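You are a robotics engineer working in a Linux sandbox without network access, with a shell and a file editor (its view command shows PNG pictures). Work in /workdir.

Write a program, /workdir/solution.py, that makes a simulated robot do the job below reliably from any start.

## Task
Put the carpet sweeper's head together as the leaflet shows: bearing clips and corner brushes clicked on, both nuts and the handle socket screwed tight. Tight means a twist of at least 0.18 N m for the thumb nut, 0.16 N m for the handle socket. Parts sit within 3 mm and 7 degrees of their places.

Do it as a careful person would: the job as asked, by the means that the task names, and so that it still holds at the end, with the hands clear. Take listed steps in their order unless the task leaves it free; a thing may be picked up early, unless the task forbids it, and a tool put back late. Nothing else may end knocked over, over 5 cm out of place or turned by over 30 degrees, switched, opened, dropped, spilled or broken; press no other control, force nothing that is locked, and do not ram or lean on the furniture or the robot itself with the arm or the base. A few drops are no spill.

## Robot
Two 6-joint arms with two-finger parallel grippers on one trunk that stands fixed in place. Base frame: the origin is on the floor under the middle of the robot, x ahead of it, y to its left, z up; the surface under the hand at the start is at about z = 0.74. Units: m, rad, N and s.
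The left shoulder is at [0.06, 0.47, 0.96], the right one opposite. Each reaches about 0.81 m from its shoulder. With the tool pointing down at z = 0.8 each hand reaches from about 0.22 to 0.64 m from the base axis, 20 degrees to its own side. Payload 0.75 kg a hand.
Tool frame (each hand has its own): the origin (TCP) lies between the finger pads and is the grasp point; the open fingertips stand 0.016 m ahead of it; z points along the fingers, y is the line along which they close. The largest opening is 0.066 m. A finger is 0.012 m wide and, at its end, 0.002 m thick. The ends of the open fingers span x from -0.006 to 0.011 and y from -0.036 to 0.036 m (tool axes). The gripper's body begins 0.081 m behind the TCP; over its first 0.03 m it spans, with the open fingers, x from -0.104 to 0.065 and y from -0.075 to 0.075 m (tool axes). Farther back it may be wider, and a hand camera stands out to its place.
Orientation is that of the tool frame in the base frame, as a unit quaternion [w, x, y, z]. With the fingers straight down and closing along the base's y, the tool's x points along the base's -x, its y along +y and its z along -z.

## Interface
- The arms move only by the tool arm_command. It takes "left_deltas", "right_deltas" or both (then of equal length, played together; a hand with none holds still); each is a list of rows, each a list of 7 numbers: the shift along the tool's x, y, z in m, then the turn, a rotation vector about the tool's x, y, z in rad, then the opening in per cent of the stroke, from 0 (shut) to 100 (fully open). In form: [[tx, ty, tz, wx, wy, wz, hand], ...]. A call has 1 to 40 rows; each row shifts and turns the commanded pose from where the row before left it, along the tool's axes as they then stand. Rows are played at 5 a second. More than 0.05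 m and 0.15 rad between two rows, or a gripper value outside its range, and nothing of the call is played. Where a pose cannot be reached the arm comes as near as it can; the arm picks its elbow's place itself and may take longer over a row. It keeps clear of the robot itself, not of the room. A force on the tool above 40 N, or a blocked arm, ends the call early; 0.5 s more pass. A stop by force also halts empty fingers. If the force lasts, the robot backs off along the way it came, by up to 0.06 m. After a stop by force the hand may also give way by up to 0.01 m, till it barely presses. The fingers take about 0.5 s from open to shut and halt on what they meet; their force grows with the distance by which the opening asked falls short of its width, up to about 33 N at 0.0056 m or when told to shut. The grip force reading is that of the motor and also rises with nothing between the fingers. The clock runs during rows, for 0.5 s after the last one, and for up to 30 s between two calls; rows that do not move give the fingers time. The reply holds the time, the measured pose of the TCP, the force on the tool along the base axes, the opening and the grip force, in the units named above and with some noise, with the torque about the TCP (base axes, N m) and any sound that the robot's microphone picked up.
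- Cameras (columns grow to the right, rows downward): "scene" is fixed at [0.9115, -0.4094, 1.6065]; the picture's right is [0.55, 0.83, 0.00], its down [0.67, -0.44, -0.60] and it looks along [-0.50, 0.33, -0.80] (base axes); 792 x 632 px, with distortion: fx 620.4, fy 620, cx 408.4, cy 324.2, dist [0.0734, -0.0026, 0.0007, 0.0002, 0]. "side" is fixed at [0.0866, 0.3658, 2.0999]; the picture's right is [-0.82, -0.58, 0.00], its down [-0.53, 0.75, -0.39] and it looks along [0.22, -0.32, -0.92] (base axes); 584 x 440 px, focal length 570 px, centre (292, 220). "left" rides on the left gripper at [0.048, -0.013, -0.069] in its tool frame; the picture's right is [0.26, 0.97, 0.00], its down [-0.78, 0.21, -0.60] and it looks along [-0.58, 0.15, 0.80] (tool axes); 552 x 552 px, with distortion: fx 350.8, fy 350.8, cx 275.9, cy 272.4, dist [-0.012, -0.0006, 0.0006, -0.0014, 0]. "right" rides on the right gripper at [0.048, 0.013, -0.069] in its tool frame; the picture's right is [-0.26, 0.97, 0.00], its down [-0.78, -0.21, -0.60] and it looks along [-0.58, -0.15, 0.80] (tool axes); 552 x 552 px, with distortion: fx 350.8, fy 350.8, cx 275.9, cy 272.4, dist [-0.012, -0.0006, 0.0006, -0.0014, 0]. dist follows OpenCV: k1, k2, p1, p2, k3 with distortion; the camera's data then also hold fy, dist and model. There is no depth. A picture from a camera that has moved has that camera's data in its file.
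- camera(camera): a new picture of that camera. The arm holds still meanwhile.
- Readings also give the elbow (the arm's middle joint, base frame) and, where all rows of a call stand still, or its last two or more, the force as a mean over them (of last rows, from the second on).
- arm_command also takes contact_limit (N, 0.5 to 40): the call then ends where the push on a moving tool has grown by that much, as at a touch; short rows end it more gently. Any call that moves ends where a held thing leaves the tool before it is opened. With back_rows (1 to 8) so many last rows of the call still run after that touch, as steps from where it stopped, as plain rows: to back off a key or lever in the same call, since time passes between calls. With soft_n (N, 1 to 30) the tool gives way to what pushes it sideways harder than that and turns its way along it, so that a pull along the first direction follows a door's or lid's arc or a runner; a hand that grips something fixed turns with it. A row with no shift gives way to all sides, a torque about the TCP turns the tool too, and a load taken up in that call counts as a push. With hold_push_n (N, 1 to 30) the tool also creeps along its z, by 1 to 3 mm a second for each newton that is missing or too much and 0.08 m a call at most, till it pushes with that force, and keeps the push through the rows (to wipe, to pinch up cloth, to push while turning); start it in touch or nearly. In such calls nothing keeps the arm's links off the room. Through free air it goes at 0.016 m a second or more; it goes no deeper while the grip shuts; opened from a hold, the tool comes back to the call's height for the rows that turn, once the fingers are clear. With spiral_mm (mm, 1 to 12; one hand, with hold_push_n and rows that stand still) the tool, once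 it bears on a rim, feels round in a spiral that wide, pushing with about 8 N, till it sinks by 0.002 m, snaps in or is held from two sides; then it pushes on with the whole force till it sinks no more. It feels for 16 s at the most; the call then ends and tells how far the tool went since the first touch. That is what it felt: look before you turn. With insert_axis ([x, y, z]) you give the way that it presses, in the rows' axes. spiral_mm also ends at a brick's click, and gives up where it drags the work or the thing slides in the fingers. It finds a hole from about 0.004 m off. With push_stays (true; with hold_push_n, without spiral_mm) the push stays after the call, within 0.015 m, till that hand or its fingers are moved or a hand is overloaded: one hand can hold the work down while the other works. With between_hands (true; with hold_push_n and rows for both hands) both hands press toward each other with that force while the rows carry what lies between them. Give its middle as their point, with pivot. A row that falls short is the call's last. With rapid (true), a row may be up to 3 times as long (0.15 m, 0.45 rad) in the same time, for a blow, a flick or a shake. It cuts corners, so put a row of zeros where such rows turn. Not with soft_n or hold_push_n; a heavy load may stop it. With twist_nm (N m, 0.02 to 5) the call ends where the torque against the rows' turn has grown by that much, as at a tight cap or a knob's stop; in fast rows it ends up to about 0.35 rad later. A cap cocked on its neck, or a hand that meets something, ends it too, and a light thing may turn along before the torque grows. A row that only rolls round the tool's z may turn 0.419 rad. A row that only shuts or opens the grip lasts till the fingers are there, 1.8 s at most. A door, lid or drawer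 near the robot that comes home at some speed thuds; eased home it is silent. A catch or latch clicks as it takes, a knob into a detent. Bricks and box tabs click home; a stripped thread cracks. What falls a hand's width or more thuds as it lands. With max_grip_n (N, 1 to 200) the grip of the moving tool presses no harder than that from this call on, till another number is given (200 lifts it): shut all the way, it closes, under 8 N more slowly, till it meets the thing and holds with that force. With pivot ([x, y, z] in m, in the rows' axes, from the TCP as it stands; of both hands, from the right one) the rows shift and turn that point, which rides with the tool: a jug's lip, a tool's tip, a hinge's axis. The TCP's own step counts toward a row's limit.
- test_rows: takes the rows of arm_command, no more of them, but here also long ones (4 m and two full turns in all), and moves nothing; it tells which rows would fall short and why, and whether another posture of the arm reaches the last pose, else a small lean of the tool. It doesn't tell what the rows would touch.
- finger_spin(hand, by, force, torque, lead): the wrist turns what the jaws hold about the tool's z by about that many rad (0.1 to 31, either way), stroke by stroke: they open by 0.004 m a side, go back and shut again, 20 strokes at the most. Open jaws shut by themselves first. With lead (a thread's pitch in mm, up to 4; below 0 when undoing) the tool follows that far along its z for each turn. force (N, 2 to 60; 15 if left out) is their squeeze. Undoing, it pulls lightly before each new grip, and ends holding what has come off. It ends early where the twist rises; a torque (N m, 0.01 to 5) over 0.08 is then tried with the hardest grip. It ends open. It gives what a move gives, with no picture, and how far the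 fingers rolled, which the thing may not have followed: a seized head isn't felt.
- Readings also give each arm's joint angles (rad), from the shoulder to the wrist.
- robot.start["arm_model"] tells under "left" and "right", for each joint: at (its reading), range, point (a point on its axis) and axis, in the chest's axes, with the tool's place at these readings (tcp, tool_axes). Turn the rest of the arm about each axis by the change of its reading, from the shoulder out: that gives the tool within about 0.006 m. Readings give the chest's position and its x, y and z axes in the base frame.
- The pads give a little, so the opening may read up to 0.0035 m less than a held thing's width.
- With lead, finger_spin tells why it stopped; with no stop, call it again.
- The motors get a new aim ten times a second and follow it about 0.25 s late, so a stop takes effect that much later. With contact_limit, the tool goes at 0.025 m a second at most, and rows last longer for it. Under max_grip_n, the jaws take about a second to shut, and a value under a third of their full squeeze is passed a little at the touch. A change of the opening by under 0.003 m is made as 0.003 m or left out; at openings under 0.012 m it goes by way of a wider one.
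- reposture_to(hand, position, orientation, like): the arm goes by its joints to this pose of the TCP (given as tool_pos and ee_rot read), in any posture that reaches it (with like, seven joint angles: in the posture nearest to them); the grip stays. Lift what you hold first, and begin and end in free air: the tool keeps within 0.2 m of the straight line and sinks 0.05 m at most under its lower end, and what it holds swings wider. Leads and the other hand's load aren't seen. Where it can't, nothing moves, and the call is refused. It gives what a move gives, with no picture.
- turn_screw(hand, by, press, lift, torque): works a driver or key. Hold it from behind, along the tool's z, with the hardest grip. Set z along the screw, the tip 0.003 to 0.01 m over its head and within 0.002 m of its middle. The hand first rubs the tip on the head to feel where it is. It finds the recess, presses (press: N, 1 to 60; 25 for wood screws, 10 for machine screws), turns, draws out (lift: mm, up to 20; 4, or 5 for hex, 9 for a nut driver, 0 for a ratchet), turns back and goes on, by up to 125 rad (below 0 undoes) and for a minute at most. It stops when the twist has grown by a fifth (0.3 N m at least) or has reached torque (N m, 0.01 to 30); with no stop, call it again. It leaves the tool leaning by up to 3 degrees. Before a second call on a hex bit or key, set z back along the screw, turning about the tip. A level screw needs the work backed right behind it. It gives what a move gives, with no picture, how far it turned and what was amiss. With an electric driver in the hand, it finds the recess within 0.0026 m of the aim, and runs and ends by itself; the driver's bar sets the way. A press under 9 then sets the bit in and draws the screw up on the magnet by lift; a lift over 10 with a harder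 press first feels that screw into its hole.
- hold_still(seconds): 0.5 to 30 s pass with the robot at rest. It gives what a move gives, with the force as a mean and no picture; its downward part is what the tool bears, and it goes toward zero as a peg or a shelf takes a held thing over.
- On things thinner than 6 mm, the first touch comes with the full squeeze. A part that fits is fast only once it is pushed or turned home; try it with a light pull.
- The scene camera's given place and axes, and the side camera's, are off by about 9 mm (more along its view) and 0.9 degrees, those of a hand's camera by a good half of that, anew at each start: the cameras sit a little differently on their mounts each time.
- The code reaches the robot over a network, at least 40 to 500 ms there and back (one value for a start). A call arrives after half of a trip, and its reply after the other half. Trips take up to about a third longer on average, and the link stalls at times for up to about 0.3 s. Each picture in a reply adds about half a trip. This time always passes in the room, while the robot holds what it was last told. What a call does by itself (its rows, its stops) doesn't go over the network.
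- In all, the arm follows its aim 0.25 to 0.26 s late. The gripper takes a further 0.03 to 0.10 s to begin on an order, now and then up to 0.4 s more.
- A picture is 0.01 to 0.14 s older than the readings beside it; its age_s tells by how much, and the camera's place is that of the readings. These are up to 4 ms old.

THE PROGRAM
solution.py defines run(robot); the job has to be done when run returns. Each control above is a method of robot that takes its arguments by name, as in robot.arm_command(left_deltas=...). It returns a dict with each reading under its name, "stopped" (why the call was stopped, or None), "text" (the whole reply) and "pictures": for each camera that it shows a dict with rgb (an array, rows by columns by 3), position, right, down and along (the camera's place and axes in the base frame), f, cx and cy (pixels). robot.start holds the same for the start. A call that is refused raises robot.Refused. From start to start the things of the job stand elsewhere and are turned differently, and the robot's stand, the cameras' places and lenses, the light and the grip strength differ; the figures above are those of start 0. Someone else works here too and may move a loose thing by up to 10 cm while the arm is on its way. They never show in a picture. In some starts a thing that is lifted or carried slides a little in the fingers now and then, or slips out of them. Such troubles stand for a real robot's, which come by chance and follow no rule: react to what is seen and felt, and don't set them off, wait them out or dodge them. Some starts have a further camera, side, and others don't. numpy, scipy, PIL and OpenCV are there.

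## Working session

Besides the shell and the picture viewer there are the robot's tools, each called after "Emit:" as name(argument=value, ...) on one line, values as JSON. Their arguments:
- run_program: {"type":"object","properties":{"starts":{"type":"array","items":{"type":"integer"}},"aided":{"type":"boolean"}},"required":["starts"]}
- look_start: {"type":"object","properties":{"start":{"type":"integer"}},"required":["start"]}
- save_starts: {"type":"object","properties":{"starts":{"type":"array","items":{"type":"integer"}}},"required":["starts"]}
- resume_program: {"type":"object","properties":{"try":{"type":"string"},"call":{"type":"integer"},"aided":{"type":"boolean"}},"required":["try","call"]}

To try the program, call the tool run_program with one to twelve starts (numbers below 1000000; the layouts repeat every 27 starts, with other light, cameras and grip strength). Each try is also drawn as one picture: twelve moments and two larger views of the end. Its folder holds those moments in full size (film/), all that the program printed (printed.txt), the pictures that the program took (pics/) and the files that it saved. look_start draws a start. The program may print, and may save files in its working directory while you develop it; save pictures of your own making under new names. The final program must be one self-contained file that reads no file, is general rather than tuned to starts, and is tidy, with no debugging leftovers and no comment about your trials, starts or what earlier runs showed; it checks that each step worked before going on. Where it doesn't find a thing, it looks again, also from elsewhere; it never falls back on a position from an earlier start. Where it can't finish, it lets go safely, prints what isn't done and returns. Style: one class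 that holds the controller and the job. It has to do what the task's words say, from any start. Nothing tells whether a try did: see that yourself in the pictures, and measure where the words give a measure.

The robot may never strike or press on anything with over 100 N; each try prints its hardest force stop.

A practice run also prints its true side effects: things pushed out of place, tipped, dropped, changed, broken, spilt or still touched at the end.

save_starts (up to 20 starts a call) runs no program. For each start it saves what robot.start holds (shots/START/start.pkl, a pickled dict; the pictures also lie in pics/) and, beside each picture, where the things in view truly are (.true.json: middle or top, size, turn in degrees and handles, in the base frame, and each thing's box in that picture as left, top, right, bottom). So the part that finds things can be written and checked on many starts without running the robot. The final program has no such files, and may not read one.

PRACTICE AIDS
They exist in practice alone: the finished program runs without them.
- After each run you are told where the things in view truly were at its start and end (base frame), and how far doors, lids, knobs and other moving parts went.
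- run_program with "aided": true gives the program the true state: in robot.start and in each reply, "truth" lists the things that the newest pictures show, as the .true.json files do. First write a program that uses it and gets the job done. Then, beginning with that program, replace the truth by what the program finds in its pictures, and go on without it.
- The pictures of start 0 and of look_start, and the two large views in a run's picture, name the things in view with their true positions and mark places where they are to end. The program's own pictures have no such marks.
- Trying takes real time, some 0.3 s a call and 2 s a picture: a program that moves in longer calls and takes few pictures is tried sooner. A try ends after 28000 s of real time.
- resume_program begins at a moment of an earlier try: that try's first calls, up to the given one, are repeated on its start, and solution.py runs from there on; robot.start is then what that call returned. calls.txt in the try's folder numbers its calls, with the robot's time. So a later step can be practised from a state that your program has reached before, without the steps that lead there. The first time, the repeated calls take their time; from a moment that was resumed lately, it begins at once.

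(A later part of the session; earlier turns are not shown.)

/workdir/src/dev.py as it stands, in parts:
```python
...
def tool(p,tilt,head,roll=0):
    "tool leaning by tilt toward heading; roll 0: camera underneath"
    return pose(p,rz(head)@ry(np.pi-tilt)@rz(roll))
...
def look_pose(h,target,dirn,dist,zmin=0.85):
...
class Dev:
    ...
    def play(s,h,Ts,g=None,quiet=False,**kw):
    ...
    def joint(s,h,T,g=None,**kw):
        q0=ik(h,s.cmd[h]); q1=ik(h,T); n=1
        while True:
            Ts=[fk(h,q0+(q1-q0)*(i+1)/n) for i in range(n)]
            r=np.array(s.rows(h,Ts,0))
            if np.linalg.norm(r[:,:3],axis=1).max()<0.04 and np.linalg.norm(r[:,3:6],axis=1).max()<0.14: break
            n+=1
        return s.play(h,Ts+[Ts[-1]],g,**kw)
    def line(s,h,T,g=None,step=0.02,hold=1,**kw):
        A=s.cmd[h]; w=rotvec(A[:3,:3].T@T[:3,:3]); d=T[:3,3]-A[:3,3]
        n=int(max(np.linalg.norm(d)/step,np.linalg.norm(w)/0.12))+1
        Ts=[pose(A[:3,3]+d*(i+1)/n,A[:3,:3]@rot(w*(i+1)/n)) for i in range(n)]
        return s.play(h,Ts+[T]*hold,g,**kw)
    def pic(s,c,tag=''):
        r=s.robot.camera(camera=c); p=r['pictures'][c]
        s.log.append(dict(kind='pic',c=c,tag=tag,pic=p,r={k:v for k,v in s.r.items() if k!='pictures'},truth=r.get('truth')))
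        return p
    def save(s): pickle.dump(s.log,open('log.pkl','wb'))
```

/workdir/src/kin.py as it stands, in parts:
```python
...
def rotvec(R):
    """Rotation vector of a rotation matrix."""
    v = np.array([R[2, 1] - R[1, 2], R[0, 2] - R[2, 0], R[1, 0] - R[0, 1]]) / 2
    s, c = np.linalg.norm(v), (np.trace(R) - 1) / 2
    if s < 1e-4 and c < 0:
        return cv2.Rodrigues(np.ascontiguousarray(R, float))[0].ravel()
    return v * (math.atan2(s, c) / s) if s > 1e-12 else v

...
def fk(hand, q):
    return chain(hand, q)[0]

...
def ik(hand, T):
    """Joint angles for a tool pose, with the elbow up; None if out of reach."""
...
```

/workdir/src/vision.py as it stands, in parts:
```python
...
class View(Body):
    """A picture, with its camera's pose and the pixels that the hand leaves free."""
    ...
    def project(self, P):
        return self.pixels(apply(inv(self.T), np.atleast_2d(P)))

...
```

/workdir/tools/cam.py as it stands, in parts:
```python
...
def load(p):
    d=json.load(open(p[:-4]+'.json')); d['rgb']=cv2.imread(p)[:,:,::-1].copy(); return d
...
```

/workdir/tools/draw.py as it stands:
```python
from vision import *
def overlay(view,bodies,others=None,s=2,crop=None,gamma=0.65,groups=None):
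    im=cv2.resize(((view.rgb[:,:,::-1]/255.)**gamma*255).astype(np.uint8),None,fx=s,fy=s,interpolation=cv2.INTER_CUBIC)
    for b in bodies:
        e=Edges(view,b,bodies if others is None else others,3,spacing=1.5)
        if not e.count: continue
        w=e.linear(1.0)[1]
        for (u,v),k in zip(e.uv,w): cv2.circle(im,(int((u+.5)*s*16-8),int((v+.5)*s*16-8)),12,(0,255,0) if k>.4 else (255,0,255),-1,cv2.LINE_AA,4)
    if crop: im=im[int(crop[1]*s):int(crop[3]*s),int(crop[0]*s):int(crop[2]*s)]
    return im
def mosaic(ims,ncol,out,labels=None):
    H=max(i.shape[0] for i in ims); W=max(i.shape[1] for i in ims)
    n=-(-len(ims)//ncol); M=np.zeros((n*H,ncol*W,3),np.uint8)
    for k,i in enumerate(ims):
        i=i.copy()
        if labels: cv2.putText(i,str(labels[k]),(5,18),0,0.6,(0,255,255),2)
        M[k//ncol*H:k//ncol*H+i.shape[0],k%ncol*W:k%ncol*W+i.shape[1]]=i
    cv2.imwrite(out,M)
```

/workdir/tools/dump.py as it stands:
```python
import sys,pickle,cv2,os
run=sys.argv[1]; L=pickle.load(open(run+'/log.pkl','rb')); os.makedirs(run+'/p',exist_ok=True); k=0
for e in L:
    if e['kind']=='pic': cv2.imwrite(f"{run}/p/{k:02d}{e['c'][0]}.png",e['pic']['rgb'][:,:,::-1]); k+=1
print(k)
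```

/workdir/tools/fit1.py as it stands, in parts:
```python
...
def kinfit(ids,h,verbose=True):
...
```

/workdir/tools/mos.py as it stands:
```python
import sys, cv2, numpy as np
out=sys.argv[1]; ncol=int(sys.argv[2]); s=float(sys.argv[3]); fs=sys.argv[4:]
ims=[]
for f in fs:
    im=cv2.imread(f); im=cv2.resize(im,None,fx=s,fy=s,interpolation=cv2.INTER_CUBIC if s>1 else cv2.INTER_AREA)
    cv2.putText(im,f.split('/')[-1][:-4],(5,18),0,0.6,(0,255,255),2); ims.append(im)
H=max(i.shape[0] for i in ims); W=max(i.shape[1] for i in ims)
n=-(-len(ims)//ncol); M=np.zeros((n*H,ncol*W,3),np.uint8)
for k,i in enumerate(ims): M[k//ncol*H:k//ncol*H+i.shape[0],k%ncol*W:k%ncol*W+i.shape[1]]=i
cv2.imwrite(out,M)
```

View /workdir/v/a.png

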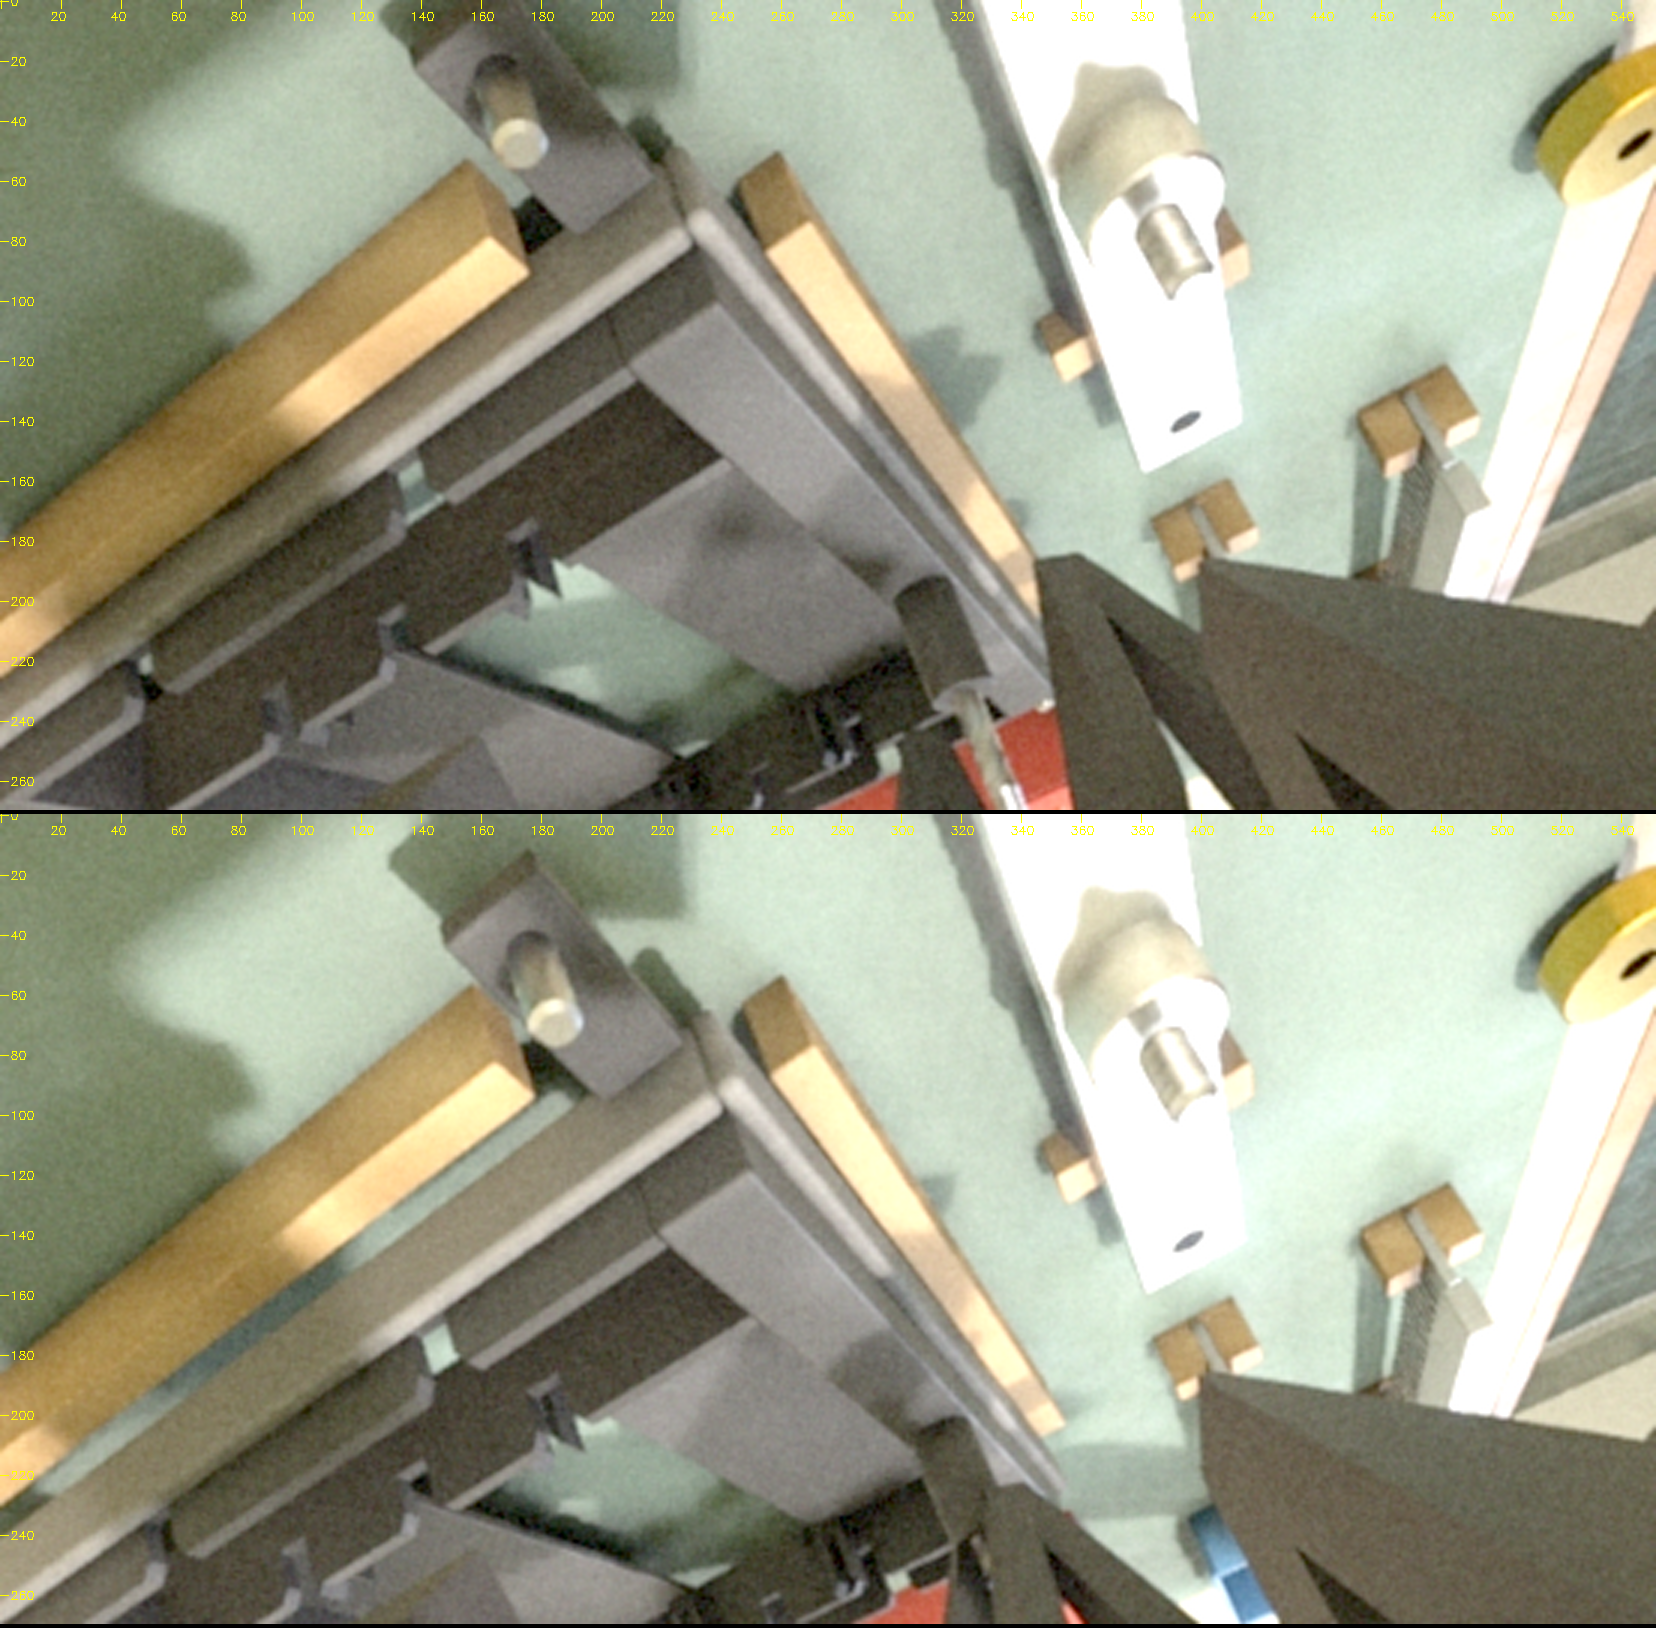

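```bash
cd /workdir; cat > /tmp/k.py <<'E'
import sys; sys.path.insert(0,'/workdir/tools')
from fit1 import *
P,Ts,Bs=pickle.load(open('v/ba1.pkl','rb'))
for v,T in zip(V,Ts): v.T=T
kinfit([i for i in range(19) if i!=14],'left'); kinfit(list(range(20,38)),'right')
print({k:round(float(v),1) for k,v in P.items()})
for b,T in zip(B,Bs): print(b.name,T[:3,3],rotvec(T[:3,:3]))
E
python3 /tmp/k.py
```

```text
left [-0.001  -0.007   0.0098 -0.001  -0.0169  0.0587 -0.0062 -0.003  -0.0121  0.0081  0.0046  0.0075  0.0029 -0.0033 -0.0241 -0.0013]
0 [ 0.1727  0.0813 -0.094   4.4662 -3.6993 -2.7137] [-0.66  0.88  0.52 -0.32  1.51 -1.94]
1 [-0.3386 -0.2326 -0.1388 -0.6688 -0.8544  0.7772] [-0.92  0.87  0.68  0.13  1.53 -0.56]
2 [ 0.5808 -0.2012 -0.3099 -2.0913 -3.6744  1.1041] [-0.4   1.01  0.58 -0.77  1.66 -0.44]
3 [ 0.7716  0.2697 -0.0437 -0.0514 -3.7042 -0.3766] [-0.53  1.01  0.63 -0.39  1.55 -1.27]
4 [-0.6226  0.0506 -0.3267  0.3986  2.2705  1.2384] [-0.57  0.79  1.06 -0.22  1.25  1.29]
5 [-0.6985 -0.0011 -0.26    0.391   1.1598  3.6119] [-0.62  0.91  0.84 -0.48  1.19  1.23]
6 [ 0.1659 -0.2087 -0.1854 -1.581  -0.3131 -0.1271] [-0.78  0.73  1.16  0.12  1.15 -0.68]
7 [ 0.4057  0.5041  0.5534  2.3274 -2.1121 -1.9459] [-0.79  0.98  0.58  0.13  1.52 -2.39]
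8 [-0.2319  0.1045 -0.1925 -0.0261  2.7091  1.0774] [-0.84  0.32  1.99  0.27  0.45 -0.43]
9 [-0.4064 -0.4157 -0.0757  0.034   2.3683  2.4721] [-1.05  0.45  1.79  0.82  0.48 -0.93]
10 [-0.105  -0.4812  0.141  -0.691  -0.6625 -1.9252] [-0.7   0.56  1.47 -0.17  1.46 -0.14]
11 [-0.434  -0.2724  0.388  -1.2144  3.8246  3.4198] [-1.05  0.11  2.42  1.07  0.37 -1.58]
12 [ 0.3296  0.4215 -0.2526  2.3054 -1.8201 -2.3069] [-0.34  0.3   1.91 -0.04  1.31  0.19]
13 [-0.0818  0.9078 -0.3042 -0.0476  2.1403  0.0797] [-0.21 -0.23  2.82 -1.26  0.19  1.46]
15 [ 0.5768  0.6947 -0.4907  0.2287  0.8219 -2.1107] [-0.32  0.06  2.29  0.09  0.28  0.22]
16 [ 0.2594  0.1828  0.1638 -0.165  -1.876   0.1106] [-0.87  0.97  0.69 -0.37  1.47 -1.23]
17 [ 0.1744 -1.1195  0.4085 -2.2098  1.4857  1.0657] [-1.23  0.64  1.51  0.6   0.74 -1.18]
18 [-0.7621 -0.4428  1.5881  1.309   2.4896 -1.3064] [-1.12  0.95  0.79  0.01  1.78  0.21]
right [ 0.022   0.0026 -0.0027 -0.053  -0.0039 -0.0254 -0.0008 -0.0043 -0.0006 -0.0103  0.0007 -0.0004 -0.0002 -0.0007  0.0171  0.007 ]
20 [ 0.1931 -0.3379  0.0612  0.0353  1.777   1.1321] [0.77 0.87 0.58 0.17 1.32 2.39]
21 [ 0.3691  0.6293 -0.0657 -1.4268  0.7745  0.7704] [ 0.95  0.91  0.55 -0.08  1.48  1.04]
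22 [-0.3806  0.3195  0.0948  1.3071 -0.3195  2.3182] [ 0.75  0.9   0.65  0.04  1.43 -1.35]
23 [-1.0083 -0.0844 -0.0271  0.6499  4.4398  1.7879] [0.62 0.9  0.84 0.37 1.25 1.72]
24 [-0.0081  0.0226 -0.1511 -1.7302  0.3514 -3.7857] [ 0.61  0.86  0.95  0.27  1.24 -1.15]
25 [-0.0397 -0.1955  0.3545  0.1175 -2.3441 -3.9433] [ 0.73  0.94  0.77  0.34  1.1  -1.14]
26 [-0.421  -0.0378  0.0048 -2.0927  0.7756 -0.4237] [ 0.83  0.72  1.18 -0.09  1.02  0.74]
27 [-0.3124 -0.2114  0.1011 -1.7232  2.4731  1.7826] [ 0.85  0.95  0.68 -0.15  1.34  2.43]
28 [ 0.4109  0.2656  0.1429  0.6509 -4.6777  1.1737] [ 0.95  0.46  1.75 -0.37  0.67  0.41]
29 [-0.5437 -0.4466  0.5137 -0.4082 -2.4951 -4.0042] [ 1.08  0.55  1.61 -0.7   0.52  0.94]
30 [-1.751   0.0573  0.2549  3.68    2.2089  1.1173] [0.19 0.98 0.64 0.34 1.71 0.78]
31 [ 0.0367  0.4342 -1.5126  5.1126 -3.7047 -2.044 ] [ 0.37  0.35  2.05 -0.37  0.18 -0.31]
32 [-0.6396 -0.8123 -0.4722 -1.2041  2.6422  1.9963] [0.49 0.98 0.79 0.08 1.72 0.07]
33 [ 0.5481 -0.625  -0.5882 -3.4234 -3.1174 -1.9055] [ 0.5   0.34  2.1   0.38  0.2  -0.29]
34 [-0.0438  0.4242  0.2453  2.7506  1.6127  2.8326] [ 0.77  0.76  1.21 -0.21  1.44 -0.65]
35 [ 0.9617 -1.0164  0.0179 -2.4737 -1.5966 -1.3434] [ 0.61  0.28  2.08  0.23  0.47 -0.06]
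36 [ 1.3433  0.251   0.4069 -0.779   1.1785  3.3626] [ 0.71  0.35  1.97 -0.09  1.18 -0.4 ]
37 [ 1.199   1.2747 -0.0871  0.5014 -0.729  -2.3681] [ 0.87 -0.25  2.87 -1.51  0.22  1.6 ]
{'bx': 87.9, 'by': 100.2, 'H': 34.6, 'S': 95.7, 'px': 79.9, 'py': 127.2, 'pz': 26.0, 'pr': 2.8, 'bl': 59.9, 'bo': 113.0, 'bI': 105.1, 'bh': 15.6, 'no': 95.7, 'ni': 87.7, 'nl': 83.9, 'bi': 72.2, 'iw': 70.0, 'iw2': 73.3, 'ow': 97.0, 'ex': 87.2, 'ex2': 73.0, 'ey': 134.1, 'ez': 14.6, 'ez0': 14.6, 'ws': 31.9, 'w': 3.7, 'sz': 23.7, 'wb': 9.3, 'fx': 22.3, 'fz': 11.5, 'fz0': 11.5, 'cr': 6.8, 'cz': 60.6, 'sr': 2.8, 'bp': 3.9, 'b0': 11.8, 'b1': 23.8, 'b00': 9.7, 'g0': 22.2, 'g1': 22.2, 'g2': 30.4, 'g3': 31.0, 'gy': 64.2, 'gz': 35.1, 'mx0': -235.1, 'mx1': 124.9, 'my0': -439.4, 'my1': 440.5, 'wcx': -25.0, 'wcy': -220.3, 'wcw': 14.1, 'wc0': 11.4, 'wc1': 15.5, 'wch': 27.8, 'rcx': 65.2, 'rcy': -312.6, 'rcw': 13.9, 'rc0': 71.6, 'rc1': 75.9, 'rch': 27.9, 'ycx': -140.0, 'ycy': -60.0, 'ycw': 19.9, 'yc0': 45.0, 'yc1': 55.0, 'ych': 9.6, 'ycH': 14.0, 'ycw0': 13.0, 'ccx': -139.9, 'ccy': 160.2, 'cc0': 58.1, 'cc1': 57.9, 'ccw': 11.9, 'ccg': -0.0, 'cch': 17.9, 'rr': 8.9, 'rl': 62.2, 'ra': -0.0, 'rcr': 7.6, 'rcl': 78.2, 'wr': 22.1, 'ww': 6.9, 'whr': 16.1, 'whw': 6.8, 'wbr': 5.3, 'wbw': 11.0, 'wa': 1.2, 'kz': 7.4, 'kx': 4.8, 'ky': 3.4, 'kl': 11.1, 'kly': 4.8, 'ph': 31.6, 'pt': 2.6, 'ptw': 5.8, 'ptx': 15.0, 'cb': 25.0, 'cpl': 69.1, 'cpt': 1.5, 'cpi': 57.2, 'hr': 9.0, 'hh': 36.5, 'hw': 17.1, 'hx': 92.2, 'hy': 104.3, 'hhr': 3.9, 'hrx': 92.8, 'yt': 7.7, 'ybr': 10.8, 'ybz': 19.8, 'ysr': 3.2, 'yhr': 3.7, 'nr': 13.1, 'nh': 3.0, 'kr': 11.0, 'kL': 35.0, 'kh': 4.0, 'kH': 8.0}
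board [0.505 0.025 0.748] [-0.  0.  0.]
frame [0.5099 0.025  0.748 ] [ 0.      0.     -0.0002]
roller [ 0.57   -0.2855  0.7728] [-0.0003 -0.      0.0019]
wheel [ 0.4797 -0.1954  0.7725] [-0.0034  0.      0.0014]
wheel [ 0.4795 -0.253   0.7727] [-0.0061 -0.      0.0007]
wheel [ 0.4795 -0.3113  0.7724] [-0.0041 -0.      0.0021]
wheel [ 0.4796 -0.3691  0.7728] [-0.0033  0.      0.0015]
pan [0.302  0.3656 0.7713] [ 0.0002  0.0032 -0.0001]
pan [0.372  0.3655 0.7713] [-0.0006  0.0018 -0.0002]
comb [0.305  0.1853 0.7707] [ 0.003  -0.0064  0.    ]
comb [0.3649 0.1853 0.7707] [ 0.0021 -0.0039  0.0007]
hood [0.5202 0.3255 0.7727] [ 0.0003 -0.0009  0.0001]
yoke [ 0.3649 -0.0351  0.7748] [-0.0001 -0.0018 -0.0001]
nut [0.2718 0.041  0.755 ] [ 0.0005 -0.0001 -0.    ]
brush [ 0.2947 -0.2941  0.7587] [-0.0001 -0.0003 -0.    ]
brush [ 0.2762 -0.386   0.7585] [ 0.     -0.0012  0.    ]
clip [ 0.4261 -0.1823  0.7525] [ 1.1669 -1.2807 -1.2723]
clip [ 0.5872 -0.1605  0.7524] [0.4693 1.9649 1.9565]
```

```bash
cd /workdir; cat > solution.py <<'E'
import sys; sys.path.insert(0,'/workdir/src')
from dev import *
OFF={'left':np.array([-0.001,-0.007,0.0098,-0.001,-0.0169,0.0587]),'right':np.array([0.022,0.0026,-0.0027,-0.053,-0.0039,-0.0254])}
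def C(h,T): return fk(h,ik(h,T)-OFF[h])
def run(robot):
    d=Dev(robot); h='right'
    F=np.array([0.51,0.025,0.748])
    d.joint('left',look_pose('left',F+[0,0,0.03],[.2,-1,-.25],0.26,.80))
    G=lambda dz,dy=0,dx=0: C(h,tool(F+[-0.014+dx,-0.085+dy,0.026+dz],0.4,0))
    d.joint(h,G(.09)); d.pic(h)
    d.line(h,G(0.02),hold=2); d.pic(h); d.pic('left')
    d.line(h,G(-0.004),hold=2,contact_limit=15); d.pic(h); d.pic('left')
    d.play(h,[d.cmd[h]]*4,0); d.pic(h); d.pic('left')
    for z in (.02,.04,.07,.10):
        d.line(h,G(z),hold=3); d.pic('left')
        print(robot.hold_still(seconds=.5)['right_force'])
    d.pic(h)
    d.line(h,G(.10,-.12),hold=3); d.pic('left')
    d.joint('left',look_pose('left',F,[.1,-.5,-1],0.22,.82)); d.pic('left')
    d.save()
E
```

```text
(no output)
```

Emit:
run_program(starts=[3], aided=true)

```text
start 3: the program ran to its end; ended at 35 s after 29 calls; force stops 0; side effects: sweep chassis is still touched; picture: runs/007_start3/film.png
truly, at the start (base frame, m): brush roller middle [0.57, -0.285, 0.773], turned 0.0 degrees; sweeper wheel middle [0.48, -0.195, 0.773], turned 0.0 degrees; sweeper wheel middle [0.48, -0.253, 0.773], turned 0.0 degrees; fluff pan middle [0.372, 0.365, 0.771], turned -90.0 degrees; brush comb middle [0.365, 0.185, 0.771], turned -90.0 degrees; sweeper wheel middle [0.48, -0.311, 0.773], turned 0.0 degrees; sweeper wheel middle [0.48, -0.369, 0.773], turned 0.0 degrees; fluff pan middle [0.302, 0.365, 0.771], turned -90.0 degrees; brush comb middle [0.305, 0.185, 0.771], turned -90.0 degrees; sweeper hood middle [0.52, 0.325, 0.772], turned -90.0 degrees; handle yoke middle [0.365, -0.035, 0.775], turned 0.0 degrees; bearing clip middle [0.426, -0.182, 0.752], turned 175.0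 degrees; corner brush middle [0.295, -0.294, 0.759], turned 25.0 degrees; thumb nut middle [0.272, 0.041, 0.755], turned -177.0 degrees; bearing clip middle [0.587, -0.16, 0.752], turned 63.0 degrees; corner brush middle [0.277, -0.386, 0.759], turned 114.0 degrees
truly, at the end (base frame, m): brush roller middle [0.561, -0.29, 0.773], turned 0.0 degrees; sweeper wheel middle [0.471, -0.199, 0.773], turned -1.0 degrees; sweeper wheel middle [0.47, -0.257, 0.773], turned -1.0 degrees; fluff pan middle [0.369, 0.362, 0.771], turned -91.0 degrees; brush comb middle [0.36, 0.182, 0.771], turned -91.0 degrees; sweeper wheel middle [0.47, -0.315, 0.773], turned 0.0 degrees; sweeper wheel middle [0.469, -0.373, 0.773], turned 0.0 degrees; fluff pan middle [0.299, 0.363, 0.771], turned -91.0 degrees; brush comb middle [0.3, 0.183, 0.771], turned -91.0 degrees; sweeper hood middle [0.517, 0.32, 0.772], turned -91.0 degrees; handle yoke middle [0.358, -0.038, 0.775], turned -1.0 degrees; bearing clip middle [0.418, -0.186, 0.752], turned 174.0 degrees; corner brush middle [0.286, -0.296, 0.759], turned 25.0 degrees; thumb nut middle [0.266, 0.039, 0.755], turned -177.0 degrees; bearing clip middle [0.579, -0.165, 0.752], turned 63.0 degrees; corner brush middle [0.267, -0.388, 0.759], turned 113.0 degrees
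left t 4.9 at [0.4873 0.1925 0.8448] err [ 1.0839 -3.3725  6.6425] [-0.59 -0.25 -0.64] F [0.5, -0.5, 3.1] w 0.0659  []
right t 7.3 at [ 0.4941 -0.0654  0.8636] err [-3.0861 -0.0716  1.9152] [-0.26  0.54  0.41] F [-10.8, -9.3, -0.1] w 0.0659  []
right t 9.2 at [ 0.4982 -0.0634  0.7994] err [0.5549 2.83   7.5285] [ 0.37 -0.27  0.47] F [3.1, 3.5, 3.2] w 0.0659  []
right t 11.4 at [ 0.4982 -0.0644  0.7748] err [0.3826 2.1093 6.8579] [0.37 0.01 0.24] F [-1.5, -0.2, 2.9] w 0.0659  []
right t 17.8 at [ 0.5    -0.0696  0.7734] err [ 2.1826 -3.0907  5.4579] [-0.2   0.15 -0.45] F [-4.5, -4.8, 9.1] w 0.0458  []
right t 19.6 at [ 0.4985 -0.0701  0.7738] err [  0.8549  -3.87   -18.0715] [-0.43  0.59 -0.72] F [7.6, 4.8, -10.1] w 0.0454  []
[7.2, 6.1, -11.5]
right t 22.1 at [ 0.4923 -0.0729  0.7754] err [ -5.2051  -6.9164 -36.4141] [-1.7   2.22 -1.39] F [8.1, 7.6, -13.6] w 0.0448  []
[7.9, 8.0, -14.2]
right t 24.9 at [ 0.4909 -0.0721  0.809 ] err [ -6.4068  -6.5042 -32.7333] [-2.8   2.41  0.34] F [-2.1, -2.0, -9.1] w 0.0358  []
[-0.2, -1.1, -8.8]
right t 27.7 at [ 0.4916 -0.0715  0.8371] err [ -5.5303  -6.3071 -34.5627] [-2.96  2.48  0.11] F [-1.2, -1.4, -10.3] w 0.0358  []
[-1.4, 0.3, -8.8]
right t 31.6 at [ 0.493  -0.1875  0.8509] err [ -2.9558  -1.9303 -21.2372] [-1.91  2.25  0.51] F [11.0, 8.1, -6.8] w 0.0358  []
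left t 35.3 at [0.5172 0.0932 0.879 ] err [0.3398 0.2393 4.1966] [-0.48 -0.09  0.27] F [-16.4, 9.1, -1.0] w 0.0659  []
```

```bash
cd /workdir; python3 tools/dump.py runs/007_start3; python3 tools/mos.py v/a.png 4 0.9 runs/007_start3/p/*.png
```

```text
14
```

View /workdir/v/a.png

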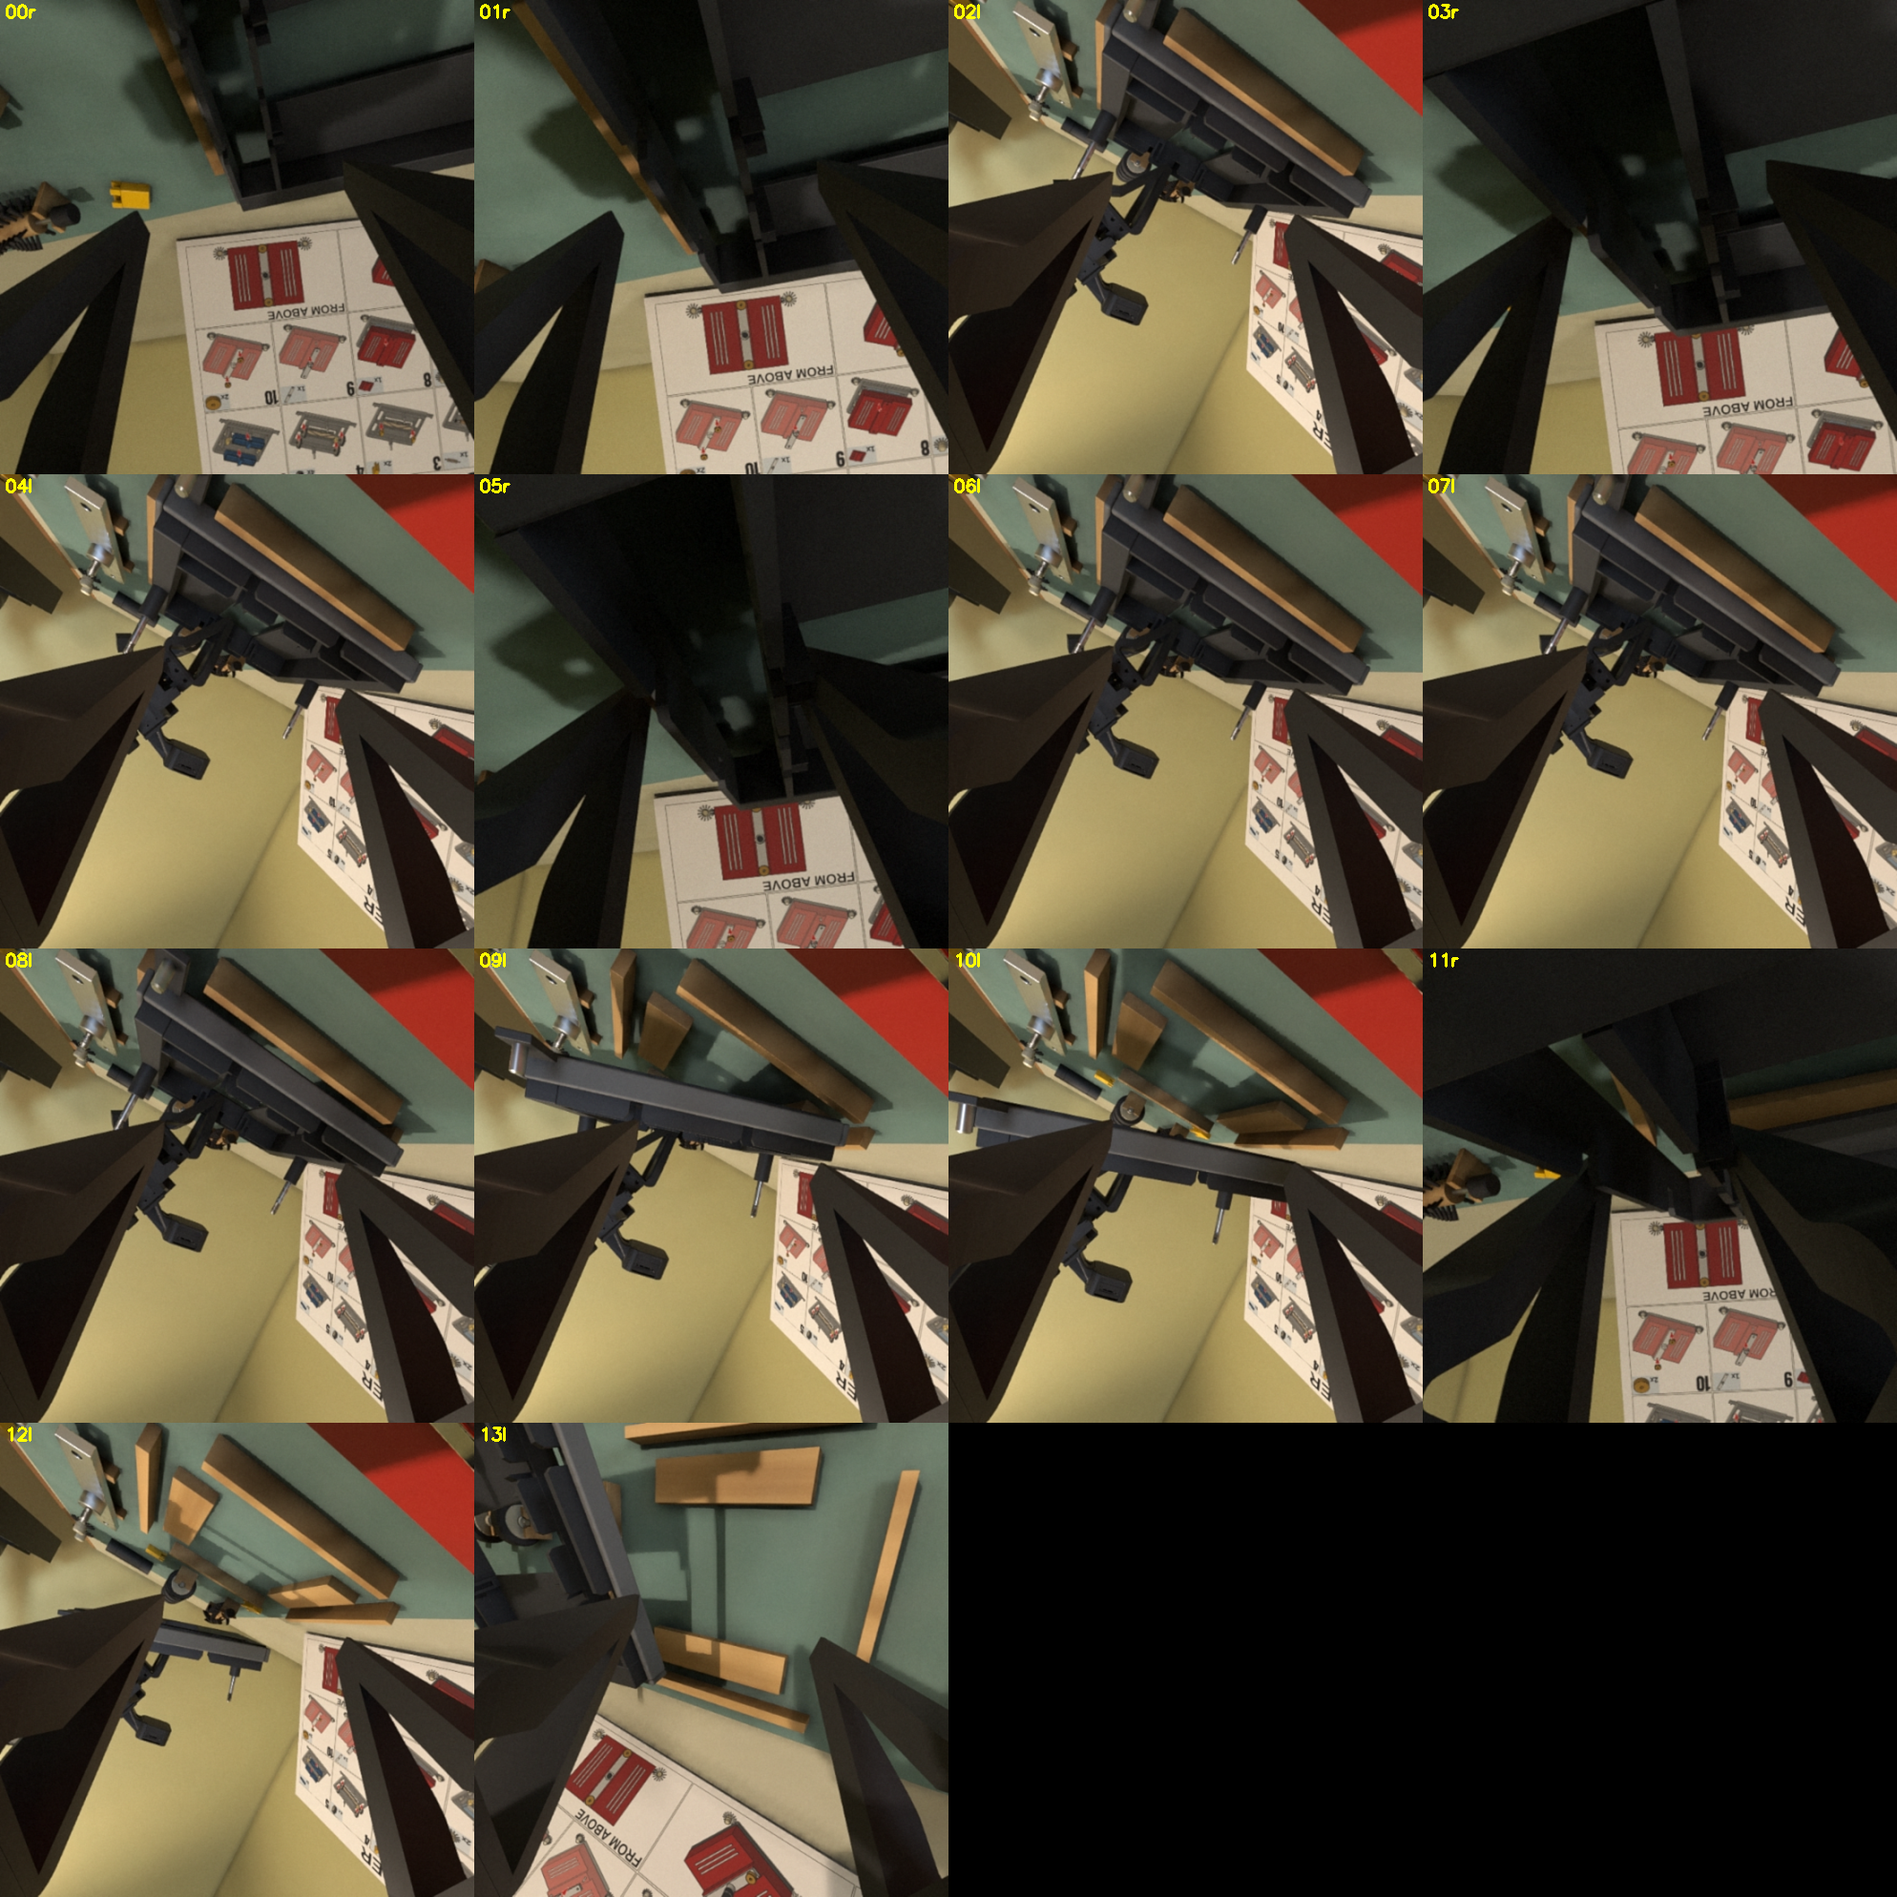

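```bash
cd /workdir
cat > tools/ortho.py <<'E'
import sys,pickle; sys.path.insert(0,'/workdir/src'); sys.path.insert(0,'/workdir/tools')
from draw import *
def ortho(v,z=0.745,X=(0.0,0.95),Y=(-0.8,0.8),s=400):
    xs=np.arange(X[1],X[0],-1/s); ys=np.arange(Y[1],Y[0],-1/s)
    P=np.stack([*np.meshgrid(xs,ys,indexing='ij'),np.full((len(xs),len(ys)),z)],-1)
    uv=v.project(P.reshape(-1,3)).reshape(len(xs),len(ys),2).astype(np.float32)
    im=cv2.remap(np.ascontiguousarray(v.rgb[:,:,::-1]),uv[...,0],uv[...,1],cv2.INTER_LINEAR)
    im=((im/255.)**.7*255).astype(np.uint8)
    for x in np.arange(0,1,.1): r=int((X[1]-x)*s); im[max(r,0):max(r+1,0),::6]=(0,255,255)
    for y in np.arange(-.8,.8,.1): c=int((Y[1]-y)*s); im[::6,max(c,0):max(c+1,0)]=(0,255,255)
    return im
if __name__=='__main__':
    ids=[int(a) for a in sys.argv[1:]]; ims=[]
    for i in ids:
        st=pickle.load(open(f'shots/{i}/start.pkl','rb')); ims.append(ortho(View(st['pictures']['scene'])))
    mosaic(ims,3,'v/a.png',ids)
E
python3 tools/ortho.py 0 1 2 3 4 5 6 7 8 9 10 11 12 13 14
```

```text
(no output)
```

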